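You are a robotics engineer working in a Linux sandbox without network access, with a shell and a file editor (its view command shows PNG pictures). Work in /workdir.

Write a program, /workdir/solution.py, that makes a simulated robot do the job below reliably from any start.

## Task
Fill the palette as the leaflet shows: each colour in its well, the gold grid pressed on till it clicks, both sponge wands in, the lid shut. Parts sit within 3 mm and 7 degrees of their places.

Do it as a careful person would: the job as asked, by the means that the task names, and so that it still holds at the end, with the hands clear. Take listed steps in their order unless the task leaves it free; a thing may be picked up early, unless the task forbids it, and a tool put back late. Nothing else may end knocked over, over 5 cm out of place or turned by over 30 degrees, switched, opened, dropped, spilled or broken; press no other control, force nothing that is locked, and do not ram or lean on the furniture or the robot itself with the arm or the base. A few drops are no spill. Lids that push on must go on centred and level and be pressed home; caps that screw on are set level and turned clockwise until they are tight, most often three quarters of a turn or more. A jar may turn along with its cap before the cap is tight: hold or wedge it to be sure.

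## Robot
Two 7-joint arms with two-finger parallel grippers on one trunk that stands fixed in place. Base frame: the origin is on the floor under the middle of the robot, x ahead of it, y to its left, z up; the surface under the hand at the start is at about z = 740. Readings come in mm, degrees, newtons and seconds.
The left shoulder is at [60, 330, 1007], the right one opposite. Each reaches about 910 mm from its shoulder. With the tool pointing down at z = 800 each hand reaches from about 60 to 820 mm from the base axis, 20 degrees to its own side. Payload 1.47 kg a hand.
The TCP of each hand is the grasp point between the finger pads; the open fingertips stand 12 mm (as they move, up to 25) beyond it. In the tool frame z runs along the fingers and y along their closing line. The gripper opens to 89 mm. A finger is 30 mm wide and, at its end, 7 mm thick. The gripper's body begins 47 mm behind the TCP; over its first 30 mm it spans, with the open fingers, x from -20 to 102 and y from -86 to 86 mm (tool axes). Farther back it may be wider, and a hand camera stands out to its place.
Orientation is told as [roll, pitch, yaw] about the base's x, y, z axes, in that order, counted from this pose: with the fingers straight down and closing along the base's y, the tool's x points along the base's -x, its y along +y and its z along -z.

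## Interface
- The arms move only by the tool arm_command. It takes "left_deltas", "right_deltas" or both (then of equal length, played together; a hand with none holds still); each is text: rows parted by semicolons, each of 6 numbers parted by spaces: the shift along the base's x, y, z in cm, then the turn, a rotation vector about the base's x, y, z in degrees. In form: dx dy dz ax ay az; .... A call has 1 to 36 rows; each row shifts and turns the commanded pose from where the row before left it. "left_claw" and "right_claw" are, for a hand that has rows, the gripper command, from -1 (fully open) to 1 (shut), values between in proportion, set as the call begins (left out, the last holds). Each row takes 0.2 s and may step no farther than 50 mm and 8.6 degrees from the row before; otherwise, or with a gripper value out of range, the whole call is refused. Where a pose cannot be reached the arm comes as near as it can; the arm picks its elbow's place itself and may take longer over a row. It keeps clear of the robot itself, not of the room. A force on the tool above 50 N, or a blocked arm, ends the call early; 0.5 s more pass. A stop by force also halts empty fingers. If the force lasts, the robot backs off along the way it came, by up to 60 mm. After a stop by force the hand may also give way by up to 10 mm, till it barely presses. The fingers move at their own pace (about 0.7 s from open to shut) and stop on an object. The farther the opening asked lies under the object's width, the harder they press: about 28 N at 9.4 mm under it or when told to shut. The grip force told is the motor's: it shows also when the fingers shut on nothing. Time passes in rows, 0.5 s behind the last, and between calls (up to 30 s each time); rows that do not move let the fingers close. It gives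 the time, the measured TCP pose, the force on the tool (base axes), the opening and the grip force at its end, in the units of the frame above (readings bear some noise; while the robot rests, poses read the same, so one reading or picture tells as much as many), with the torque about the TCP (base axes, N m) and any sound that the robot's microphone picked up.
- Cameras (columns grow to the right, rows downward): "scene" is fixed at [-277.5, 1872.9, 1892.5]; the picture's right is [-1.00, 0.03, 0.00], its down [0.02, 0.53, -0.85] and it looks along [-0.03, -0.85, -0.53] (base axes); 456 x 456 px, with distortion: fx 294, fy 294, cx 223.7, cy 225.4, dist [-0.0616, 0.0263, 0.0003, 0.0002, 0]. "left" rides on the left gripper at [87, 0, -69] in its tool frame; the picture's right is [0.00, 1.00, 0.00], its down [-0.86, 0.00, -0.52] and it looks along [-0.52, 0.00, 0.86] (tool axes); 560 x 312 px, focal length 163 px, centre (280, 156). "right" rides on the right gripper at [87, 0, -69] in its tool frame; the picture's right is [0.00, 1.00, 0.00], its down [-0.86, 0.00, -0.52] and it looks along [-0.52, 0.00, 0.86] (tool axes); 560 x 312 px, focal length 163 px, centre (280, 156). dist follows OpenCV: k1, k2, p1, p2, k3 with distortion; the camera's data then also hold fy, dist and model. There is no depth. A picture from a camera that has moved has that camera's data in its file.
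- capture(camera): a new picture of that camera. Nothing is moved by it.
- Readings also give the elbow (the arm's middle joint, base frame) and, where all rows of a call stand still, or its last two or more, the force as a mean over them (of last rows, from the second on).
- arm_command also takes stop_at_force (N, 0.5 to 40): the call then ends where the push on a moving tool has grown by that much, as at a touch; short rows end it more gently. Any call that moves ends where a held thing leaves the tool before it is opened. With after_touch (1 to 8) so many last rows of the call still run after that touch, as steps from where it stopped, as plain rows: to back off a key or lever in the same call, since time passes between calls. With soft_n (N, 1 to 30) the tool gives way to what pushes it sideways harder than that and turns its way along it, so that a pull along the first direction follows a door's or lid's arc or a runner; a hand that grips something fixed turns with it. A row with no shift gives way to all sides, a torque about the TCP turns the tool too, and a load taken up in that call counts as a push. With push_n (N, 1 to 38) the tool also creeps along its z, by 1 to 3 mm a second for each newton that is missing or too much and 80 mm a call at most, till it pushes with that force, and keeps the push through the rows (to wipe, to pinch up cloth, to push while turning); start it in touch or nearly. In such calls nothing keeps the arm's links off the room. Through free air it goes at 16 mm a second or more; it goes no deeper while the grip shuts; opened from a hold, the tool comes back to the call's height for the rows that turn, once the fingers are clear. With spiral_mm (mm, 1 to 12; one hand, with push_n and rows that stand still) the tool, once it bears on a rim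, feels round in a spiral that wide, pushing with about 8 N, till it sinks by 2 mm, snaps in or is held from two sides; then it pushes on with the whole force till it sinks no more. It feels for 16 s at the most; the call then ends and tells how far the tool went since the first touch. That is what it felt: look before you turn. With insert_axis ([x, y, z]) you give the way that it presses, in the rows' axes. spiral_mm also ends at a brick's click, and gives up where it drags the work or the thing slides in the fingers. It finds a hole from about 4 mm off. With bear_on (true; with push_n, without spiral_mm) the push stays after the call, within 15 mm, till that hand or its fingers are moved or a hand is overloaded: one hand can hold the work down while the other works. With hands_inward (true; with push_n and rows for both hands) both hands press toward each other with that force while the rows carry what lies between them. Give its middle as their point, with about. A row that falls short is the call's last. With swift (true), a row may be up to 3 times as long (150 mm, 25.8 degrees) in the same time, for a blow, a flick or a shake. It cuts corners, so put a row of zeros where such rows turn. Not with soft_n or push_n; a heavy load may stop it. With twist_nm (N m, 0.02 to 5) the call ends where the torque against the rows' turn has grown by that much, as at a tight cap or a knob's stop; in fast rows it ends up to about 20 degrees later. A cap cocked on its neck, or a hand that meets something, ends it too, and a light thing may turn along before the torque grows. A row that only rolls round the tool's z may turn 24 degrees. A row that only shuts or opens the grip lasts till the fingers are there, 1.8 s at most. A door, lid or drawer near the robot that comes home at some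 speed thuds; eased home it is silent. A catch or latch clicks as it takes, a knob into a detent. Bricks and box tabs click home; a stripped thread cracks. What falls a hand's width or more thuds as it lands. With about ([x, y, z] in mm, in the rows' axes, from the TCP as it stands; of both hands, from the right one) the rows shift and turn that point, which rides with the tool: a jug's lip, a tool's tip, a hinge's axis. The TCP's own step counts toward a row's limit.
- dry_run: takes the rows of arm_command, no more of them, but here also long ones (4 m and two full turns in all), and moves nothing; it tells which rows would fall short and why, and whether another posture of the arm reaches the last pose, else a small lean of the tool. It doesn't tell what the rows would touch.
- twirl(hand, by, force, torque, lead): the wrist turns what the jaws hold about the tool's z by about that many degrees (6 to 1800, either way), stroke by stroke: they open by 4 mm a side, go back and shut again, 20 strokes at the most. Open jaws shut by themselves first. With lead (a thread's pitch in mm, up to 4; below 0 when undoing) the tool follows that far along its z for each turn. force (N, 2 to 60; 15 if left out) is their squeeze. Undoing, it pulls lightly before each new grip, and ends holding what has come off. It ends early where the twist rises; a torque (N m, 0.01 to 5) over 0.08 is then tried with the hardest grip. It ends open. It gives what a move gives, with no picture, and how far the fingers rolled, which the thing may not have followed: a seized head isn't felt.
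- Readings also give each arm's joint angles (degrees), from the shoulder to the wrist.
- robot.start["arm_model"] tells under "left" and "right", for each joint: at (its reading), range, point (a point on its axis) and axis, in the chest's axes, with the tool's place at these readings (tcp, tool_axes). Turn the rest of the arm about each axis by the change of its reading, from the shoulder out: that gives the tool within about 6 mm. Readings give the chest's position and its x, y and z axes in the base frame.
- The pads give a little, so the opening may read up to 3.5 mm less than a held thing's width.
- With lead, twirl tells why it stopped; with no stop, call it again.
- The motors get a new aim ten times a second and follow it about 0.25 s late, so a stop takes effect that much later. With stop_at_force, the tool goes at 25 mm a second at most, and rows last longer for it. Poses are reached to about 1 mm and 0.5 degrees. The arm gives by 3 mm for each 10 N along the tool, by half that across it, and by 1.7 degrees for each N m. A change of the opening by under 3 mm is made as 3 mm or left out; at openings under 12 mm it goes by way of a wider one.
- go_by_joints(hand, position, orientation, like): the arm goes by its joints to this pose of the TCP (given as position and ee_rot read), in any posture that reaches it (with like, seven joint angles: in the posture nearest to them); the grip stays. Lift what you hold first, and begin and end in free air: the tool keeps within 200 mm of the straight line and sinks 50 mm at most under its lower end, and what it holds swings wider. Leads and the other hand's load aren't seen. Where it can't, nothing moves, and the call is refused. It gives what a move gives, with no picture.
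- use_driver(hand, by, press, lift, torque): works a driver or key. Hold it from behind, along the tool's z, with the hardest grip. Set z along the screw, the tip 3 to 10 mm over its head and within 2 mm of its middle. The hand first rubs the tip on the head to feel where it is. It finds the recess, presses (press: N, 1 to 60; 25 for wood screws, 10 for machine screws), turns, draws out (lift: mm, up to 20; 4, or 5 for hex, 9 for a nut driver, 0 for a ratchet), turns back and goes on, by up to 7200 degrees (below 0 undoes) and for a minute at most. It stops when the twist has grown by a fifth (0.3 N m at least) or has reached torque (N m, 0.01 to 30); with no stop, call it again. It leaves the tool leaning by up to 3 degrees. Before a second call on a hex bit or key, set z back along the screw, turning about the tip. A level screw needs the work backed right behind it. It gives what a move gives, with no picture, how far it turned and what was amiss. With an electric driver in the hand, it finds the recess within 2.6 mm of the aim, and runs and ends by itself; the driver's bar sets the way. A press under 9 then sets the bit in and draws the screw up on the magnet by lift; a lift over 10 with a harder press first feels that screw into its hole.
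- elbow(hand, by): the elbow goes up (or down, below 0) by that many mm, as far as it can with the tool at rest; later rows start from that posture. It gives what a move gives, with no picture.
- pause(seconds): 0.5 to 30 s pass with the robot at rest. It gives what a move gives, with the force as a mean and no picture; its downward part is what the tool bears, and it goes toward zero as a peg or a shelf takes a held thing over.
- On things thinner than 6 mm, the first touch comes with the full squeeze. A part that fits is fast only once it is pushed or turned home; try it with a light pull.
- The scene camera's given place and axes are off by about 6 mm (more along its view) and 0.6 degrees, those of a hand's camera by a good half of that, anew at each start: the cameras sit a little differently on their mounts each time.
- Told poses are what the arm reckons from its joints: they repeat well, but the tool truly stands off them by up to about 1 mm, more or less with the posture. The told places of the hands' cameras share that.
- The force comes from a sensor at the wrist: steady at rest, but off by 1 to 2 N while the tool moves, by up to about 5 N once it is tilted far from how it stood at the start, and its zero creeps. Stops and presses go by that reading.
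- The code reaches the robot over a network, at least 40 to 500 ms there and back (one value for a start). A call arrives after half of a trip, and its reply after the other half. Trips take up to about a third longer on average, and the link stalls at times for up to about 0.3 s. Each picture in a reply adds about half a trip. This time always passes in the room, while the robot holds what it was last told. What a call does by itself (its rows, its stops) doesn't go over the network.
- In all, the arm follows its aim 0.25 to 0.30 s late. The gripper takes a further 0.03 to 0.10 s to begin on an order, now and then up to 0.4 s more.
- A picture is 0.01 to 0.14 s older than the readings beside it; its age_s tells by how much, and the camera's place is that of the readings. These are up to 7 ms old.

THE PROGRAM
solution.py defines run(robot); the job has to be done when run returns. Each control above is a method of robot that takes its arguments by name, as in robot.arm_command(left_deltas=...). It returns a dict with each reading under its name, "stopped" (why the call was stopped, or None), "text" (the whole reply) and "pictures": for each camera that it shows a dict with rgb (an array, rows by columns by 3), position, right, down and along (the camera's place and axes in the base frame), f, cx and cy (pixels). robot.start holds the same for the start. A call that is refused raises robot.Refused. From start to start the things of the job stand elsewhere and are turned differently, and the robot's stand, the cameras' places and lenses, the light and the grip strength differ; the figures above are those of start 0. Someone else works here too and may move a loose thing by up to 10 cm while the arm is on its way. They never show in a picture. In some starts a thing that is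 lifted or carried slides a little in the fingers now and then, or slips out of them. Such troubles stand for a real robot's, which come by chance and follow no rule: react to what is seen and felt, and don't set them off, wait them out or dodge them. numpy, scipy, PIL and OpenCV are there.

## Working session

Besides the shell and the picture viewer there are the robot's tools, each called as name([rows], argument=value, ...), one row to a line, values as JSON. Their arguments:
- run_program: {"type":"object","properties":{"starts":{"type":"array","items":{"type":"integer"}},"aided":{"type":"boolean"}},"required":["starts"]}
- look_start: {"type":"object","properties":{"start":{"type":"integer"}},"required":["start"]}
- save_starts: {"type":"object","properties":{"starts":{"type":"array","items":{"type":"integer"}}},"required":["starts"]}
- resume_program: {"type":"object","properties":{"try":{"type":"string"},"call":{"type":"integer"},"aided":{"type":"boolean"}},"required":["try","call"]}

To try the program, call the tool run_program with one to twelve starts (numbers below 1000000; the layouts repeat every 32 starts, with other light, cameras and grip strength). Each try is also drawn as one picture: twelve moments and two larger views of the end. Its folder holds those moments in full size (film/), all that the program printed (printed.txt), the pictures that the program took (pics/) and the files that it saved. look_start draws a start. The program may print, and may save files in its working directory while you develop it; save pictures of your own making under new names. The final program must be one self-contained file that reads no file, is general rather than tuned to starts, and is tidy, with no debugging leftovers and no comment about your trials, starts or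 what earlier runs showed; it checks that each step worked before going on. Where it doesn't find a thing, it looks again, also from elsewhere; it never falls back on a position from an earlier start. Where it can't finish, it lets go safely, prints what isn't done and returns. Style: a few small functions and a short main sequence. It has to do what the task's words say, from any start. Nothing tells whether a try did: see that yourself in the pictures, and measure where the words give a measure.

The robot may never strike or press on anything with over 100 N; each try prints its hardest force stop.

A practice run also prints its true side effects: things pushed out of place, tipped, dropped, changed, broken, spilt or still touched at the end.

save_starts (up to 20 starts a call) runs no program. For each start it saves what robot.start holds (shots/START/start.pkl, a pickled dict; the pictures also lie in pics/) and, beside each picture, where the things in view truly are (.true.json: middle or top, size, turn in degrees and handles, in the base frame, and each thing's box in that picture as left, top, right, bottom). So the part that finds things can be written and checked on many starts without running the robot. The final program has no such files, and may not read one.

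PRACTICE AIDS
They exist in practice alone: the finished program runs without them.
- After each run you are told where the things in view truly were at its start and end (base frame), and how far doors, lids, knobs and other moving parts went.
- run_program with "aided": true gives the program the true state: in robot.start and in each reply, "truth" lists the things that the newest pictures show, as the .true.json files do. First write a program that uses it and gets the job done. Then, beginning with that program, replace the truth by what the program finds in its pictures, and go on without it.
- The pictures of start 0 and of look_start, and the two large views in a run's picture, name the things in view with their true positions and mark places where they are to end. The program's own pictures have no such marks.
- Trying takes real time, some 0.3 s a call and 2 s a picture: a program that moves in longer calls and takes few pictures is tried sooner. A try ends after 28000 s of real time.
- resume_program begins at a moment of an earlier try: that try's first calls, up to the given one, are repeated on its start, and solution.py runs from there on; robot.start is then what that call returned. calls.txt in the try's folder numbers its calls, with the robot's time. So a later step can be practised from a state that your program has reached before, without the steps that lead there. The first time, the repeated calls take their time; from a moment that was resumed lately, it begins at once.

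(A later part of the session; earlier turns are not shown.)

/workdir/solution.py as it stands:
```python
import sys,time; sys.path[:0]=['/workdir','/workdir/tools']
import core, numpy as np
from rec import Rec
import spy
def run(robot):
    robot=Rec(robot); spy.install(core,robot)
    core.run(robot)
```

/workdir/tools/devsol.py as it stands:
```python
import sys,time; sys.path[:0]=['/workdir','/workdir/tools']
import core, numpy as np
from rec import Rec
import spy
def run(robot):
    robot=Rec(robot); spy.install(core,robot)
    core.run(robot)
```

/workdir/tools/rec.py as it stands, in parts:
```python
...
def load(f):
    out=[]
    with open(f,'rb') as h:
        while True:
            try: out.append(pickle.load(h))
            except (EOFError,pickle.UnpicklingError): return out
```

```bash
cd /workdir && cp -r src src_v3 && cat > tools/score.py <<'EOF'
"""judge aided runs by the last truth in their logs"""
import sys,glob; sys.path[:0]=['/workdir/tools']
from rec import load
import numpy as np
for d in sorted(g for a in sys.argv[1:] for g in glob.glob(f'/workdir/runs/{a}')):
    L=load(d+'/log.pkl'); h=' '.join(str(r.get('heard')) for k,a,r in L if r.get('heard'))
    F=max(np.linalg.norm(r[s+'_contact_force']) for k,a,r in L for s in('left','right') if s+'_contact_force' in r)
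    print(d.split('/')[-1],len(L),'maxF %.0f'%F,{w:h.count(w) for w in('snap','click','thud','crack')})
EOF
python tools/score.py '027*'; cp tools/devsol.py solution.py
```

```text
027_start18 310 maxF 35 {'snap': 1, 'click': 1, 'thud': 0, 'crack': 0}
027_start19 333 maxF 33 {'snap': 1, 'click': 1, 'thud': 1, 'crack': 0}
027_start20 350 maxF 34 {'snap': 1, 'click': 1, 'thud': 0, 'crack': 0}
027_start23 322 maxF 33 {'snap': 1, 'click': 1, 'thud': 0, 'crack': 0}
027_start24 345 maxF 32 {'snap': 1, 'click': 1, 'thud': 0, 'crack': 0}
027_start30 330 maxF 34 {'snap': 1, 'click': 1, 'thud': 0, 'crack': 0}
027_start31 307 maxF 34 {'snap': 1, 'click': 1, 'thud': 0, 'crack': 0}
027_start32 338 maxF 34 {'snap': 1, 'click': 1, 'thud': 0, 'crack': 0}
027_start33 406 maxF 33 {'snap': 1, 'click': 1, 'thud': 0, 'crack': 0}
027_start34 325 maxF 34 {'snap': 1, 'click': 1, 'thud': 0, 'crack': 0}
027_start38 316 maxF 31 {'snap': 1, 'click': 1, 'thud': 0, 'crack': 0}
027_start39 351 maxF 33 {'snap': 1, 'click': 1, 'thud': 0, 'crack': 0}
```

run_program(starts=[203,207,212,213,218,221,228,232,238,241,248,252], aided=true)

```text
start 203: the program ran to its end; ended at 645 s after 359 calls; force stops 0; side effects: none; picture: runs/028_start203/film.png
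truly, at the start (base frame, mm): cream colour pan middle [479.0, 91.0, 744.0], turned -123.0 degrees; yellow colour pan middle [348.0, 58.0, 744.0], turned 48.0 degrees; orange colour pan middle [567.0, -69.0, 744.0], turned 115.0 degrees; red colour pan middle [365.0, -197.0, 744.0], turned -170.0 degrees; green colour pan middle [437.0, -261.0, 744.0], turned -108.0 degrees; purple colour pan middle [326.0, 239.0, 744.0], turned -78.0 degrees; sponge wand middle [546.0, -260.0, 755.0], turned -163.0 degrees; sponge wand middle [588.0, -248.0, 755.0], turned -163.0 degrees; gold grid middle [502.0, 196.0, 744.0], turned -86.0 degrees; palette lid middle [531.0, -70.0, 839.0], turned to 112.0 degrees (shut 0.0, open 112.0); palette case middle [422.0, -70.0, 754.0], turned -90.0 degrees; applicator rest middle [566.0, -254.0, 748.0], turned -73.0 degrees; leaflet middle [742.0, -25.0, 873.0], turned -91.0 degrees; toner bottle middle [521.0, 300.0, 785.0], turned -84.0 degrees; soap carton middle [446.0, 300.0, 765.0], turned -84.0 degrees; serum bottle middle [376.0, 300.0, 778.0], turned -84.0 degrees
truly, at the end (base frame, mm): cream colour pan middle [475.0, -31.0, 752.0], turned -90.0 degrees; yellow colour pan middle [475.0, -69.0, 752.0], turned 90.0 degrees; orange colour pan middle [475.0, -108.0, 752.0], turned 90.0 degrees; pink colour pan middle [437.0, -31.0, 752.0], turned 0.0 degrees; red colour pan middle [437.0, -69.0, 752.0], turned -90.0 degrees; brown colour pan middle [437.0, -108.0, 752.0], turned 0.0 degrees; green colour pan middle [399.0, -31.0, 752.0], turned -90.0 degrees; blue colour pan middle [399.0, -70.0, 752.0], turned 180.0 degrees; purple colour pan middle [398.0, -108.0, 752.0], turned -180.0 degrees; sponge wand middle [366.0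, -69.0, 754.0], turned -180.0 degrees; sponge wand middle [351.0, -70.0, 754.0], turned -180.0 degrees; gold grid middle [437.0, -69.0, 756.0], turned -90.0 degrees; palette lid middle [419.0, -69.0, 762.0], turned to -0.0 degrees (shut 0.0, open 112.0); palette case middle [423.0, -69.0, 754.0], turned -90.0 degrees; gift tray middle [376.0, 460.0, 758.0], turned -90.0 degrees; applicator rest middle [568.0, -253.0, 748.0], turned -73.0 degrees
truly, parts that move: palette lid turns from 0 (shut) to 112 (open) degrees: 112 at the start, -0 to 112 on the way, -0 at the end
[36] the orange pan is not where it was
[242] the purple pan has moved in the fingers
[274] the gold grid is not where it was

start 207: the program ran to its end; ended at 532 s after 329 calls; force stops 0; side effects: none; picture: runs/028_start207/film.png
truly, at the start (base frame, mm): cream colour pan middle [621.0, -71.0, 744.0], turned 160.0 degrees; yellow colour pan middle [278.0, -225.0, 744.0], turned 153.0 degrees; red colour pan middle [301.0, 26.0, 744.0], turned -55.0 degrees; brown colour pan middle [419.0, 195.0, 744.0], turned 120.0 degrees; green colour pan middle [371.0, -224.0, 744.0], turned 39.0 degrees; purple colour pan middle [438.0, 119.0, 744.0], turned -148.0 degrees; sponge wand middle [515.0, -275.0, 755.0], turned 164.0 degrees; sponge wand middle [557.0, -287.0, 755.0], turned 164.0 degrees; gold grid middle [551.0, 154.0, 744.0], turned -3.0 degrees; palette lid middle [531.0, -70.0, 839.0], turned to 112.0 degrees (shut 0.0, open 112.0); applicator rest middle [535.0, -280.0, 748.0], turned -106.0 degrees; toner bottle middle [521.0, 300.0, 785.0], turned -84.0 degrees; soap carton middle [446.0, 300.0, 765.0], turned -84.0 degrees; serum bottle middle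 [376.0, 300.0, 778.0], turned -84.0 degrees; palette case middle [422.0, -70.0, 754.0], turned -90.0 degrees; cream jar middle [311.0, 300.0, 760.0], turned -84.0 degrees
truly, at the end (base frame, mm): cream colour pan middle [474.0, -32.0, 752.0], turned 180.0 degrees; yellow colour pan middle [474.0, -70.0, 752.0], turned -180.0 degrees; orange colour pan middle [474.0, -108.0, 752.0], turned 90.0 degrees; pink colour pan middle [436.0, -32.0, 752.0], turned 180.0 degrees; red colour pan middle [437.0, -70.0, 752.0], turned -179.0 degrees; brown colour pan middle [436.0, -108.0, 752.0], turned 90.0 degrees; green colour pan middle [399.0, -32.0, 752.0], turned 89.0 degrees; blue colour pan middle [399.0, -70.0, 752.0], turned -91.0 degrees; purple colour pan middle [399.0, -108.0, 752.0], turned -89.0 degrees; sponge wand middle [351.0, -70.0, 754.0], turned -180.0 degrees; sponge wand middle [366.0, -70.0, 754.0], turned 180.0 degrees; gold grid middle [437.0, -70.0, 756.0], turned 0.0 degrees; palette lid middle [419.0, -70.0, 762.0], turned to -0.0 degrees (shut 0.0, open 112.0); palette case middle [423.0, -70.0, 754.0], turned -90.0 degrees; gift tray middle [376.0, 460.0, 758.0], turned -90.0 degrees; serum bottle middle [376.0, 300.0, 778.0], turned -84.0 degrees
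truly, parts that move: palette lid turns from 0 (shut) to 112 (open) degrees: 112 at the start, -0 to 112 on the way, -0 at the end

start 212: the program ran to its end; ended at 685 s after 355 calls; force stops 0; side effects: none; picture: runs/028_start212/film.png
truly, at the start (base frame, mm): cream colour pan middle [550.0, 174.0, 744.0], turned -145.0 degrees; yellow colour pan middle [401.0, -163.0, 744.0], turned -160.0 degrees; orange colour pan middle [444.0, 106.0, 744.0], turned -26.0 degrees; pink colour pan middle [565.0, 66.0, 744.0], turned 157.0 degrees; red colour pan middle [403.0, -258.0, 744.0], turned -56.0 degrees; brown colour pan middle [668.0, 198.0, 744.0], turned -88.0 degrees; green colour pan middle [774.0, -112.0, 744.0], turned -176.0 degrees; blue colour pan middle [589.0, -253.0, 744.0], turned 83.0 degrees; purple colour pan middle [394.0, -11.0, 744.0], turned 74.0 degrees; sponge wand middle [657.0, -338.0, 755.0], turned 146.0 degrees; sponge wand middle [694.0, -362.0, 755.0], turned 146.0 degrees; gold grid middle [688.0, 73.0, 744.0], turned 85.0 degrees; balm stick middle [396.0, 250.0, 771.0], turned -84.0 degrees; cream jar middle [461.0, 250.0, 760.0], turned -84.0 degrees; serum bottle middle [526.0, 250.0, 778.0], turned -84.0 degrees; palette case middle [572.0, -120.0, 754.0], turned -90.0 degrees
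truly, at the end (base frame, mm): cream colour pan middle [624.0, -82.0, 752.0], turned 90.0 degrees; yellow colour pan middle [625.0, -119.0, 752.0], turned -90.0 degrees; orange colour pan middle [624.0, -158.0, 752.0], turned 0.0 degrees; pink colour pan middle [586.0, -82.0, 752.0], turned -180.0 degrees; red colour pan middle [586.0, -120.0, 752.0], turned 1.0 degrees; brown colour pan middle [587.0, -158.0, 752.0], turned -90.0 degrees; green colour pan middle [549.0, -82.0, 752.0], turned -180.0 degrees; blue colour pan middle [549.0, -119.0, 752.0], turned 90.0 degrees; purple colour pan middle [549.0, -158.0, 752.0], turned 91.0 degrees; sponge wand middle [501.0, -120.0, 754.0], turned -180.0 degrees; sponge wand middle [516.0, -120.0, 754.0], turned -180.0 degrees; gold grid middle [587.0, -120.0, 756.0], turned 90.0 degrees; palette lid middle [569.0, -120.0, 762.0], turned to -0.0 degrees (shut 0.0, open 112.0); palette case middle [573.0, -120.0, 754.0], turned -90.0 degrees; applicator rest middle [675.0, -350.0, 748.0], turned -124.0 degrees; leaflet middle [919.0, -121.0, 873.0], turned -91.0 degrees
truly, parts that move: palette lid turns from 0 (shut) to 112 (open) degrees: 112 at the start, -0 to 112 on the way, -0 at the end
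[64] the cream pan has moved in the fingers

start 213: the program ran to its end; ended at 739 s after 397 calls; force stops 0; side effects: none; picture: runs/028_start213/film.png
truly, at the start (base frame, mm): cream colour pan middle [342.0, -16.0, 744.0], turned -98.0 degrees; yellow colour pan middle [441.0, -221.0, 744.0], turned 10.0 degrees; orange colour pan middle [711.0, -120.0, 744.0], turned -4.0 degrees; pink colour pan middle [363.0, -86.0, 744.0], turned 99.0 degrees; red colour pan middle [413.0, -346.0, 744.0], turned -153.0 degrees; brown colour pan middle [680.0, 46.0, 744.0], turned -43.0 degrees; green colour pan middle [367.0, -296.0, 744.0], turned -5.0 degrees; blue colour pan middle [527.0, -251.0, 744.0], turned 0.0 degrees; purple colour pan middle [657.0, -83.0, 744.0], turned 20.0 degrees; sponge wand middle [593.0, -264.0, 755.0], turned -162.0 degrees; sponge wand middle [635.0, -250.0, 755.0], turned -162.0 degrees; gold grid middle [669.0, 177.0, 744.0], turned 91.0 degrees; palette lid middle [631.0, -70.0, 839.0], turned to 112.0 degrees (shut 0.0, open 112.0); palette case middle [522.0, -70.0, 754.0], turned -90.0 degrees; serum bottle middle [476.0, 300.0, 778.0], turned -84.0 degrees; cream jar middle [411.0, 300.0, 760.0], turned -84.0 degrees
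truly, at the end (base frame, mm): cream colour pan middle [575.0, -32.0, 752.0], turned -90.0 degrees; yellow colour pan middle [574.0, -69.0, 752.0], turned 90.0 degrees; orange colour pan middle [575.0, -107.0, 752.0], turned 90.0 degrees; pink colour pan middle [537.0, -31.0, 752.0], turned 90.0 degrees; red colour pan middle [536.0, -70.0, 752.0], turned -90.0 degrees; brown colour pan middle [537.0, -107.0, 752.0], turned 90.0 degrees; green colour pan middle [498.0, -32.0, 752.0], turned 0.0 degrees; blue colour pan middle [498.0, -69.0, 752.0], turned 0.0 degrees; purple colour pan middle [498.0, -108.0, 752.0], turned 0.0 degrees; sponge wand middle [451.0, -70.0, 754.0], turned -180.0 degrees; sponge wand middle [466.0, -70.0, 754.0], turned 0.0 degrees; gold grid middle [537.0, -69.0, 756.0], turned 90.0 degrees; palette lid middle [519.0, -69.0, 762.0], turned to -0.0 degrees (shut 0.0, open 112.0); palette case middle [523.0, -69.0, 754.0], turned -90.0 degrees; applicator rest middle [613.0, -257.0, 748.0], turned -72.0 degrees; balm stick middle [346.0, 300.0, 771.0], turned -84.0 degrees
truly, parts that move: palette lid turns from 0 (shut) to 112 (open) degrees: 112 at the start, -0 to 112 on the way, -0 at the end
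[144] the pink pan does not go in
[171] the right hand was stopped in row 8 (right hand): the held thing left the tool
[224] the brown pan has moved in the fingers

start 218: the program ran to its end; ended at 1238 s after 874 calls; force stops 0; side effects: none; picture: runs/028_start218/film.png
truly, at the start (base frame, mm): cream colour pan middle [513.0, 60.0, 744.0], turned 161.0 degrees; yellow colour pan middle [439.0, -12.0, 744.0], turned -127.0 degrees; orange colour pan middle [485.0, -270.0, 744.0], turned 178.0 degrees; pink colour pan middle [493.0, -46.0, 744.0], turned -173.0 degrees; red colour pan middle [793.0, -88.0, 744.0], turned 142.0 degrees; brown colour pan middle [657.0, 63.0, 744.0], turned 175.0 degrees; green colour pan middle [469.0, 218.0, 744.0], turned -81.0 degrees; blue colour pan middle [446.0, 47.0, 744.0], turned 154.0 degrees; purple colour pan middle [431.0, 111.0, 744.0], turned 159.0 degrees; sponge wand middle [732.0, -294.0, 755.0], turned -168.0 degrees; sponge wand middle [775.0, -285.0, 755.0], turned -168.0 degrees; gold grid middle [657.0, 173.0, 744.0], turned 6.0 degrees; serum bottle middle [576.0, 300.0, 778.0], turned -84.0 degrees; cream jar middle [511.0, 300.0, 760.0], turned -84.0 degrees; soap carton middle [646.0, 300.0, 765.0], turned -84.0 degrees; balm stick middle [446.0, 300.0, 771.0], turned -84.0 degrees
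truly, at the end (base frame, mm): cream colour pan middle [674.0, -31.0, 752.0], turned -180.0 degrees; yellow colour pan middle [675.0, -69.0, 752.0], turned -90.0 degrees; orange colour pan middle [675.0, -107.0, 752.0], turned 180.0 degrees; pink colour pan middle [636.0, -31.0, 752.0], turned -180.0 degrees; red colour pan middle [636.0, -69.0, 752.0], turned -90.0 degrees; brown colour pan middle [637.0, -107.0, 752.0], turned -180.0 degrees; green colour pan middle [598.0, -31.0, 752.0], turned -180.0 degrees; blue colour pan middle [575.0, -65.0, 758.0], turned 91.0 degrees; purple colour pan middle [431.0, 111.0, 744.0], turned 159.0 degrees; sponge wand middle [732.0, -294.0, 755.0], turned -168.0 degrees; sponge wand middle [775.0, -285.0, 755.0], turned -168.0 degrees; gold grid middle [657.0, 173.0, 744.0], turned 6.0 degrees; palette lid middle [732.0, -69.0, 839.0], turned to 112.0 degrees (shut 0.0, open 112.0); palette case middle [623.0, -69.0, 754.0], turned -90.0 degrees; balm stick middle [446.0, 300.0, 771.0], turned -84.0 degrees; applicator rest middle [752.0, -290.0, 748.0], turned -78.0 degrees
truly, parts that move: palette lid turns from 0 (shut) to 112 (open) degrees: 112 at the start, 81 to 112 on the way, 112 at the end
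[259] the left hand fell short of a pose
[288] the left hand fell short of a pose
[315] the left hand fell short of a pose
[340] the left hand fell short of a pose
[366] the left hand fell short of a pose
[392] the left hand fell short of a pose
[418] the left hand fell short of a pose
[444] the left hand fell short of a pose
[468] the left hand fell short of a pose
[492] the left hand fell short of a pose
[518] the left hand fell short of a pose
[545] the left hand fell short of a pose
[570] the left hand fell short of a pose
[596] the left hand fell short of a pose
[622] the left hand fell short of a pose
[648] the left hand fell short of a pose
[672] the left hand fell short of a pose
[698] the left hand fell short of a pose
[726] the left hand fell short of a pose
[751] the left hand fell short of a pose
[776] the left hand fell short of a pose
[802] the left hand fell short of a pose
[827] the left hand fell short of a pose
[854] the left hand fell short of a pose
[854] Not done, as a step failed again and again: the blue pan is not in, the purple pan is not in, the gold grid is not in, the inner wand is not in, the outer wand is not in, the lid is not shut.

start 221: the program ran to its end; ended at 1290 s after 595 calls; force stops 0; side effects: none; picture: runs/028_start221/film.png
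truly, at the start (base frame, mm): cream colour pan middle [429.0, -95.0, 744.0], turned 50.0 degrees; yellow colour pan middle [699.0, -189.0, 744.0], turned -117.0 degrees; orange colour pan middle [543.0, -295.0, 744.0], turned -110.0 degrees; pink colour pan middle [389.0, -22.0, 744.0], turned -11.0 degrees; red colour pan middle [456.0, -178.0, 744.0], turned -140.0 degrees; brown colour pan middle [725.0, -99.0, 744.0], turned -153.0 degrees; green colour pan middle [782.0, 34.0, 744.0], turned -117.0 degrees; blue colour pan middle [423.0, 35.0, 744.0], turned 50.0 degrees; purple colour pan middle [431.0, 125.0, 744.0], turned -20.0 degrees; sponge wand middle [625.0, -298.0, 755.0], turned 156.0 degrees; sponge wand middle [665.0, -316.0, 755.0], turned 156.0 degrees; gold grid middle [644.0, 156.0, 744.0], turned -76.0 degrees; balm stick middle [396.0, 300.0, 771.0], turned -84.0 degrees; serum bottle middle [526.0, 300.0, 778.0], turned -84.0 degrees; cream jar middle [461.0, 300.0, 760.0], turned -84.0 degrees; soap carton middle [596.0, 300.0, 765.0], turned -84.0 degrees
truly, at the end (base frame, mm): cream colour pan middle [623.0, -31.0, 752.0], turned 91.0 degrees; yellow colour pan middle [624.0, -70.0, 752.0], turned -89.0 degrees; orange colour pan middle [624.0, -108.0, 752.0], turned -89.0 degrees; pink colour pan middle [585.0, -32.0, 752.0], turned 2.0 degrees; red colour pan middle [586.0, -70.0, 752.0], turned -87.0 degrees; brown colour pan middle [586.0, -108.0, 752.0], turned -89.0 degrees; green colour pan middle [547.0, -32.0, 752.0], turned -89.0 degrees; blue colour pan middle [547.0, -71.0, 752.0], turned 91.0 degrees; sponge wand middle [625.0, -298.0, 755.0], turned 156.0 degrees; sponge wand middle [665.0, -316.0, 755.0], turned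 156.0 degrees; gold grid middle [644.0, 156.0, 744.0], turned -76.0 degrees; palette lid middle [681.0, -69.0, 839.0], turned to 112.0 degrees (shut 0.0, open 112.0); palette case middle [572.0, -70.0, 754.0], turned -89.0 degrees; balm stick middle [396.0, 300.0, 771.0], turned -84.0 degrees; applicator rest middle [645.0, -307.0, 748.0], turned -114.0 degrees; leaflet middle [917.0, -34.0, 873.0], turned -89.0 degrees
truly, parts that move: palette lid turns from 0 (shut) to 112 (open) degrees: 112 at the start, 81.8 to 112 on the way, 112 at the end
[239] the blue pan has moved in the fingers
[267] the blue pan does not sit right
[311] the blue pan does not go in
[341] the blue pan does not sit right
[359] the fingers missed the blue pan
[403] the blue pan does not sit right
[450] the blue pan does not sit right
[494] the blue pan does not sit right
[537] the blue pan does not sit right
[583] the blue pan does not sit right
[593] Not done, as a step failed again and again: the blue pan is not in, the purple pan is not in, the gold grid is not in, the inner wand is not in, the outer wand is not in, the lid is not shut.

start 228: the program ran to its end; ended at 772 s after 405 calls; force stops 1, the hardest at 50 N; side effects: none; picture: runs/028_start228/film.png
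truly, at the start (base frame, mm): cream colour pan middle [501.0, 79.0, 744.0], turned -159.0 degrees; yellow colour pan middle [427.0, 19.0, 744.0], turned 171.0 degrees; orange colour pan middle [527.0, -272.0, 744.0], turned -134.0 degrees; pink colour pan middle [564.0, 10.0, 744.0], turned -17.0 degrees; red colour pan middle [719.0, -354.0, 744.0], turned 97.0 degrees; brown colour pan middle [572.0, 153.0, 744.0], turned -9.0 degrees; green colour pan middle [412.0, -297.0, 744.0], turned -72.0 degrees; blue colour pan middle [443.0, -128.0, 744.0], turned -70.0 degrees; purple colour pan middle [778.0, -106.0, 744.0], turned -126.0 degrees; sponge wand middle [575.0, -360.0, 755.0], turned 176.0 degrees; sponge wand middle [619.0, -363.0, 755.0], turned 176.0 degrees; gold grid middle [691.0, 103.0, 744.0], turned 138.0 degrees; balm stick middle [396.0, 250.0, 771.0], turned -84.0 degrees; applicator rest middle [596.0, -362.0, 748.0], turned -94.0 degrees; cream jar middle [461.0, 250.0, 760.0], turned -84.0 degrees; serum bottle middle [526.0, 250.0, 778.0], turned -84.0 degrees
truly, at the end (base frame, mm): cream colour pan middle [625.0, -81.0, 752.0], turned -180.0 degrees; yellow colour pan middle [624.0, -120.0, 752.0], turned 180.0 degrees; orange colour pan middle [624.0, -157.0, 752.0], turned -90.0 degrees; pink colour pan middle [587.0, -81.0, 752.0], turned 0.0 degrees; red colour pan middle [587.0, -119.0, 752.0], turned 180.0 degrees; brown colour pan middle [587.0, -158.0, 752.0], turned 0.0 degrees; green colour pan middle [549.0, -81.0, 752.0], turned 0.0 degrees; blue colour pan middle [549.0, -119.0, 752.0], turned -90.0 degrees; purple colour pan middle [549.0, -158.0, 752.0], turned 0.0 degrees; sponge wand middle [501.0, -119.0,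 754.0], turned -180.0 degrees; sponge wand middle [516.0, -120.0, 754.0], turned -180.0 degrees; gold grid middle [587.0, -119.0, 756.0], turned 180.0 degrees; palette lid middle [569.0, -119.0, 762.0], turned to -0.0 degrees (shut 0.0, open 112.0); palette case middle [573.0, -119.0, 754.0], turned -90.0 degrees; applicator rest middle [596.0, -362.0, 748.0], turned -94.0 degrees; leaflet middle [917.0, -114.0, 873.0], turned -91.0 degrees
truly, parts that move: palette lid turns from 0 (shut) to 112 (open) degrees: 112 at the start, -0 to 112 on the way, -0 at the end
[58] the right hand was stopped in row 8 (right hand): the held thing left the tool
[217] the right hand was stopped in row 11 (right hand): the held thing left the tool
[237] the fingers missed the green pan

start 232: the program ran to its end; ended at 716 s after 363 calls; force stops 0; side effects: none; picture: runs/028_start232/film.png
truly, at the start (base frame, mm): cream colour pan middle [418.0, 121.0, 744.0], turned -169.0 degrees; yellow colour pan middle [335.0, -174.0, 744.0], turned -32.0 degrees; orange colour pan middle [501.0, -217.0, 744.0], turned -171.0 degrees; pink colour pan middle [399.0, 35.0, 744.0], turned -47.0 degrees; red colour pan middle [449.0, -266.0, 744.0], turned -6.0 degrees; green colour pan middle [555.0, -283.0, 744.0], turned 42.0 degrees; blue colour pan middle [340.0, 23.0, 744.0], turned 102.0 degrees; purple colour pan middle [360.0, 242.0, 744.0], turned 32.0 degrees; sponge wand middle [656.0, -263.0, 755.0], turned -175.0 degrees; sponge wand middle [700.0, -260.0, 755.0], turned -175.0 degrees; gold grid middle [611.0, 150.0, 744.0], turned -54.0 degrees; serum bottle middle [476.0, 300.0, 778.0], turned -84.0 degrees; cream jar middle [411.0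, 300.0, 760.0], turned -84.0 degrees; palette lid middle [631.0, -70.0, 839.0], turned to 112.0 degrees (shut 0.0, open 112.0); balm stick middle [346.0, 300.0, 771.0], turned -84.0 degrees; soap carton middle [546.0, 300.0, 765.0], turned -84.0 degrees
truly, at the end (base frame, mm): cream colour pan middle [575.0, -33.0, 752.0], turned 179.0 degrees; yellow colour pan middle [574.0, -71.0, 752.0], turned -1.0 degrees; orange colour pan middle [574.0, -109.0, 752.0], turned -91.0 degrees; pink colour pan middle [537.0, -32.0, 752.0], turned 0.0 degrees; red colour pan middle [537.0, -70.0, 752.0], turned -1.0 degrees; brown colour pan middle [536.0, -108.0, 752.0], turned 89.0 degrees; green colour pan middle [499.0, -32.0, 752.0], turned 89.0 degrees; blue colour pan middle [499.0, -70.0, 752.0], turned 89.0 degrees; purple colour pan middle [497.0, -107.0, 752.0], turned -1.0 degrees; sponge wand middle [466.0, -70.0, 754.0], turned 179.0 degrees; sponge wand middle [451.0, -69.0, 754.0], turned -180.0 degrees; gold grid middle [536.0, -70.0, 756.0], turned -91.0 degrees; palette lid middle [519.0, -70.0, 762.0], turned to -0.0 degrees (shut 0.0, open 112.0); palette case middle [523.0, -70.0, 754.0], turned -91.0 degrees; balm stick middle [346.0, 300.0, 771.0], turned -84.0 degrees; applicator rest middle [681.0, -261.0, 748.0], turned -85.0 degrees
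truly, parts that move: palette lid turns from 0 (shut) to 112 (open) degrees: 112 at the start, -0 to 112 on the way, -0 at the end
[34] the brown pan is not where it was
[300] the gold grid does not sit right

start 238: the program ran to its end; ended at 635 s after 333 calls; force stops 0; side effects: none; picture: runs/028_start238/film.png
truly, at the start (base frame, mm): cream colour pan middle [341.0, 63.0, 744.0], turned -143.0 degrees; yellow colour pan middle [374.0, -332.0, 744.0], turned 86.0 degrees; orange colour pan middle [624.0, -208.0, 744.0], turned -46.0 degrees; pink colour pan middle [446.0, 242.0, 744.0], turned 144.0 degrees; red colour pan middle [358.0, -195.0, 744.0], turned -140.0 degrees; brown colour pan middle [502.0, -228.0, 744.0], turned -115.0 degrees; green colour pan middle [332.0, 0.0, 744.0], turned -149.0 degrees; blue colour pan middle [454.0, 70.0, 744.0], turned 36.0 degrees; purple colour pan middle [533.0, 241.0, 744.0], turned 65.0 degrees; sponge wand middle [481.0, -318.0, 755.0], turned 172.0 degrees; sponge wand middle [524.0, -324.0, 755.0], turned 172.0 degrees; gold grid middle [570.0, 125.0, 744.0], turned 175.0 degrees; serum bottle middle [476.0, 300.0, 778.0], turned -84.0 degrees; balm stick middle [346.0, 300.0, 771.0], turned -84.0 degrees; cream jar middle [411.0, 300.0, 760.0], turned -84.0 degrees; palette lid middle [631.0, -70.0, 839.0], turned to 112.0 degrees (shut 0.0, open 112.0)
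truly, at the end (base frame, mm): cream colour pan middle [575.0, -31.0, 752.0], turned -90.0 degrees; yellow colour pan middle [575.0, -69.0, 752.0], turned 180.0 degrees; orange colour pan middle [575.0, -107.0, 752.0], turned 0.0 degrees; pink colour pan middle [537.0, -31.0, 752.0], turned -180.0 degrees; red colour pan middle [537.0, -69.0, 752.0], turned -90.0 degrees; brown colour pan middle [537.0, -108.0, 752.0], turned -90.0 degrees; green colour pan middle [499.0, -31.0, 752.0], turned -90.0 degrees; blue colour pan middle [499.0, -69.0, 752.0], turned 90.0 degrees; purple colour pan middle [499.0, -108.0, 752.0], turned 90.0 degrees; sponge wand middle [466.0, -69.0, 754.0], turned 0.0 degrees; sponge wand middle [451.0, -70.0, 754.0], turned -180.0 degrees; gold grid middle [537.0, -69.0, 756.0], turned 180.0 degrees; palette lid middle [519.0, -69.0, 762.0], turned to -0.0 degrees (shut 0.0, open 112.0); palette case middle [523.0, -69.0, 754.0], turned -90.0 degrees; balm stick middle [346.0, 300.0, 771.0], turned -84.0 degrees; leaflet middle [830.0, -27.0, 873.0], turned -80.0 degrees
truly, parts that move: palette lid turns from 0 (shut) to 112 (open) degrees: 112 at the start, -0 to 112 on the way, -0 at the end

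start 241: the program ran to its end; ended at 643 s after 363 calls; force stops 0; side effects: none; picture: runs/028_start241/film.png
truly, at the start (base frame, mm): cream colour pan middle [719.0, -124.0, 744.0], turned 46.0 degrees; yellow colour pan middle [377.0, -175.0, 744.0], turned -126.0 degrees; orange colour pan middle [409.0, -86.0, 744.0], turned -81.0 degrees; pink colour pan middle [520.0, 192.0, 744.0], turned 14.0 degrees; red colour pan middle [628.0, -268.0, 744.0], turned 83.0 degrees; brown colour pan middle [454.0, 100.0, 744.0], turned 23.0 degrees; green colour pan middle [386.0, -401.0, 744.0], turned -95.0 degrees; blue colour pan middle [405.0, 20.0, 744.0], turned 18.0 degrees; purple colour pan middle [754.0, -69.0, 744.0], turned 151.0 degrees; sponge wand middle [497.0, -287.0, 755.0], turned -161.0 degrees; sponge wand middle [539.0, -273.0, 755.0], turned -161.0 degrees; gold grid middle [598.0, 87.0, 744.0], turned -87.0 degrees; applicator rest middle [517.0, -280.0, 748.0], turned -71.0 degrees; balm stick middle [396.0, 250.0, 771.0], turned -84.0 degrees; cream jar middle [461.0, 250.0, 760.0], turned -84.0 degrees; serum bottle middle [526.0, 250.0, 778.0], turned -84.0 degrees
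truly, at the end (base frame, mm): cream colour pan middle [624.0, -82.0, 752.0], turned 90.0 degrees; yellow colour pan middle [624.0, -119.0, 752.0], turned -90.0 degrees; orange colour pan middle [625.0, -157.0, 752.0], turned -90.0 degrees; pink colour pan middle [587.0, -82.0, 752.0], turned -89.0 degrees; red colour pan middle [587.0, -119.0, 752.0], turned 90.0 degrees; brown colour pan middle [587.0, -157.0, 752.0], turned 0.0 degrees; green colour pan middle [549.0, -81.0, 752.0], turned 0.0 degrees; blue colour pan middle [549.0, -120.0, 752.0], turned 0.0 degrees; purple colour pan middle [549.0, -158.0, 752.0], turned -90.0 degrees; sponge wand middle [501.0, -119.0, 754.0], turned -180.0 degrees; sponge wand middle [516.0, -120.0, 754.0], turned -180.0 degrees; gold grid middle [587.0, -119.0, 756.0], turned -90.0 degrees; palette lid middle [569.0, -119.0, 762.0], turned to -0.0 degrees (shut 0.0, open 112.0); palette case middle [573.0, -119.0, 754.0], turned -90.0 degrees; applicator rest middle [517.0, -280.0, 748.0], turned -71.0 degrees; leaflet middle [896.0, -147.0, 873.0], turned -92.0 degrees
truly, parts that move: palette lid turns from 0 (shut) to 112 (open) degrees: 112 at the start, -0 to 112 on the way, -0 at the end
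[30] the cream pan is not where it was
[250] the purple pan has moved in the fingers
[299] the gold grid does not sit right

start 248: the program ran to its end; ended at 630 s after 365 calls; force stops 0; side effects: none; picture: runs/028_start248/film.png
truly, at the start (base frame, mm): cream colour pan middle [687.0, 16.0, 744.0], turned -27.0 degrees; yellow colour pan middle [406.0, 98.0, 744.0], turned 91.0 degrees; orange colour pan middle [664.0, -157.0, 744.0], turned -150.0 degrees; pink colour pan middle [370.0, -89.0, 744.0], turned 104.0 degrees; red colour pan middle [401.0, 33.0, 744.0], turned 162.0 degrees; brown colour pan middle [394.0, 155.0, 744.0], turned -117.0 degrees; green colour pan middle [562.0, -267.0, 744.0], turned 175.0 degrees; blue colour pan middle [679.0, 131.0, 744.0], turned -120.0 degrees; purple colour pan middle [440.0, 239.0, 744.0], turned 42.0 degrees; sponge wand middle [450.0, -272.0, 755.0], turned 141.0 degrees; sponge wand middle [484.0, -300.0, 755.0], turned 141.0 degrees; gold grid middle [563.0, 159.0, 744.0], turned 6.0 degrees; applicator rest middle [467.0, -285.0, 748.0], turned -129.0 degrees; palette lid middle [631.0, -70.0, 839.0], turned to 112.0 degrees (shut 0.0, open 112.0); palette case middle [522.0, -70.0, 754.0], turned -90.0 degrees; balm stick middle [346.0, 300.0, 771.0], turned -84.0 degrees
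truly, at the end (base frame, mm): cream colour pan middle [574.0, -31.0, 752.0], turned 90.0 degrees; yellow colour pan middle [574.0, -69.0, 752.0], turned 90.0 degrees; orange colour pan middle [574.0, -108.0, 752.0], turned -90.0 degrees; pink colour pan middle [537.0, -31.0, 752.0], turned 90.0 degrees; red colour pan middle [536.0, -69.0, 752.0], turned 180.0 degrees; brown colour pan middle [536.0, -108.0, 752.0], turned -90.0 degrees; green colour pan middle [499.0, -31.0, 752.0], turned -180.0 degrees; blue colour pan middle [499.0, -69.0, 752.0], turned -180.0 degrees; purple colour pan middle [499.0, -107.0, 752.0], turned 0.0 degrees; sponge wand middle [466.0, -69.0, 754.0], turned 180.0 degrees; sponge wand middle [451.0, -69.0, 754.0], turned 180.0 degrees; gold grid middle [537.0, -69.0, 756.0], turned 0.0 degrees; palette lid middle [519.0, -69.0, 762.0], turned to -0.0 degrees (shut 0.0, open 112.0); palette case middle [523.0, -69.0, 754.0], turned -90.0 degrees; balm stick middle [346.0, 300.0, 771.0], turned -84.0 degrees; applicator rest middle [467.0, -285.0, 748.0], turned -129.0 degrees
truly, parts that move: palette lid turns from 0 (shut) to 112 (open) degrees: 112 at the start, -0 to 112 on the way, -0 at the end

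start 252: the program ran to its end; ended at 519 s after 326 calls; force stops 0; side effects: none; picture: runs/028_start252/film.png
truly, at the start (base frame, mm): cream colour pan middle [433.0, -23.0, 744.0], turned 8.0 degrees; yellow colour pan middle [728.0, -450.0, 744.0], turned -16.0 degrees; orange colour pan middle [521.0, -277.0, 744.0], turned -124.0 degrees; pink colour pan middle [570.0, 76.0, 744.0], turned -97.0 degrees; red colour pan middle [493.0, -1.0, 744.0], turned -19.0 degrees; brown colour pan middle [564.0, 192.0, 744.0], turned -74.0 degrees; green colour pan middle [635.0, -240.0, 744.0], turned -9.0 degrees; blue colour pan middle [696.0, 179.0, 744.0], turned -78.0 degrees; purple colour pan middle [461.0, -309.0, 744.0], turned 87.0 degrees; sponge wand middle [666.0, -334.0, 755.0], turned 169.0 degrees; sponge wand middle [710.0, -342.0, 755.0], turned 169.0 degrees; gold grid middle [689.0, 64.0, 744.0], turned -99.0 degrees; applicator rest middle [687.0, -338.0, 748.0], turned -101.0 degrees; palette case middle [622.0, -120.0, 754.0], turned -90.0 degrees; balm stick middle [446.0, 250.0, 771.0], turned -84.0 degrees; palette lid middle [731.0, -120.0, 839.0], turned to 112.0 degrees (shut 0.0, open 112.0)
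truly, at the end (base frame, mm): cream colour pan middle [675.0, -81.0, 752.0], turned 0.0 degrees; yellow colour pan middle [675.0, -119.0, 752.0], turned 90.0 degrees; orange colour pan middle [675.0, -157.0, 752.0], turned -90.0 degrees; pink colour pan middle [637.0, -81.0, 752.0], turned -90.0 degrees; red colour pan middle [637.0, -120.0, 752.0], turned 0.0 degrees; brown colour pan middle [637.0, -157.0, 752.0], turned 0.0 degrees; green colour pan middle [599.0, -81.0, 752.0], turned 90.0 degrees; blue colour pan middle [599.0, -119.0, 752.0], turned -180.0 degrees; purple colour pan middle [599.0, -157.0, 752.0], turned -180.0 degrees; sponge wand middle [551.0, -121.0, 754.0], turned -180.0 degrees; sponge wand middle [566.0, -120.0, 754.0], turned -180.0 degrees; gold grid middle [637.0, -119.0, 756.0], turned -90.0 degrees; palette lid middle [619.0, -119.0, 762.0], turned to -0.0 degrees (shut 0.0, open 112.0); palette case middle [623.0, -119.0, 754.0], turned -90.0 degrees; applicator rest middle [688.0, -338.0, 748.0], turned -100.0 degrees; leaflet middle [953.0, -168.0, 873.0], turned -94.0 degrees
truly, parts that move: palette lid turns from 0 (shut) to 112 (open) degrees: 112 at the start, -0 to 112 on the way, -0 at the end
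[150] the brown pan is not where it was
```

```bash
cd /workdir; wc -l core.py src/*.py; cat solution.py | head -60; ls runs | tail -30
```

```text
  1567 core.py
   160 src/p1_base.py
   331 src/p2_find.py
   248 src/p3_move.py
   179 src/p4_parts.py
   232 src/p5_bench.py
   407 src/p6_steps.py
  3124 total
import sys,time; sys.path[:0]=['/workdir','/workdir/tools']
import core, numpy as np
from rec import Rec
import spy
def run(robot):
    robot=Rec(robot); spy.install(core,robot)
    core.run(robot)
026_start10
026_start12
026_start13
026_start14
026_start16
026_start9
027_start18
027_start19
027_start20
027_start23
027_start24
027_start30
027_start31
027_start32
027_start33
027_start34
027_start38
027_start39
028_start203
028_start207
028_start212
028_start213
028_start218
028_start221
028_start228
028_start232
028_start238
028_start241
028_start248
028_start252
```

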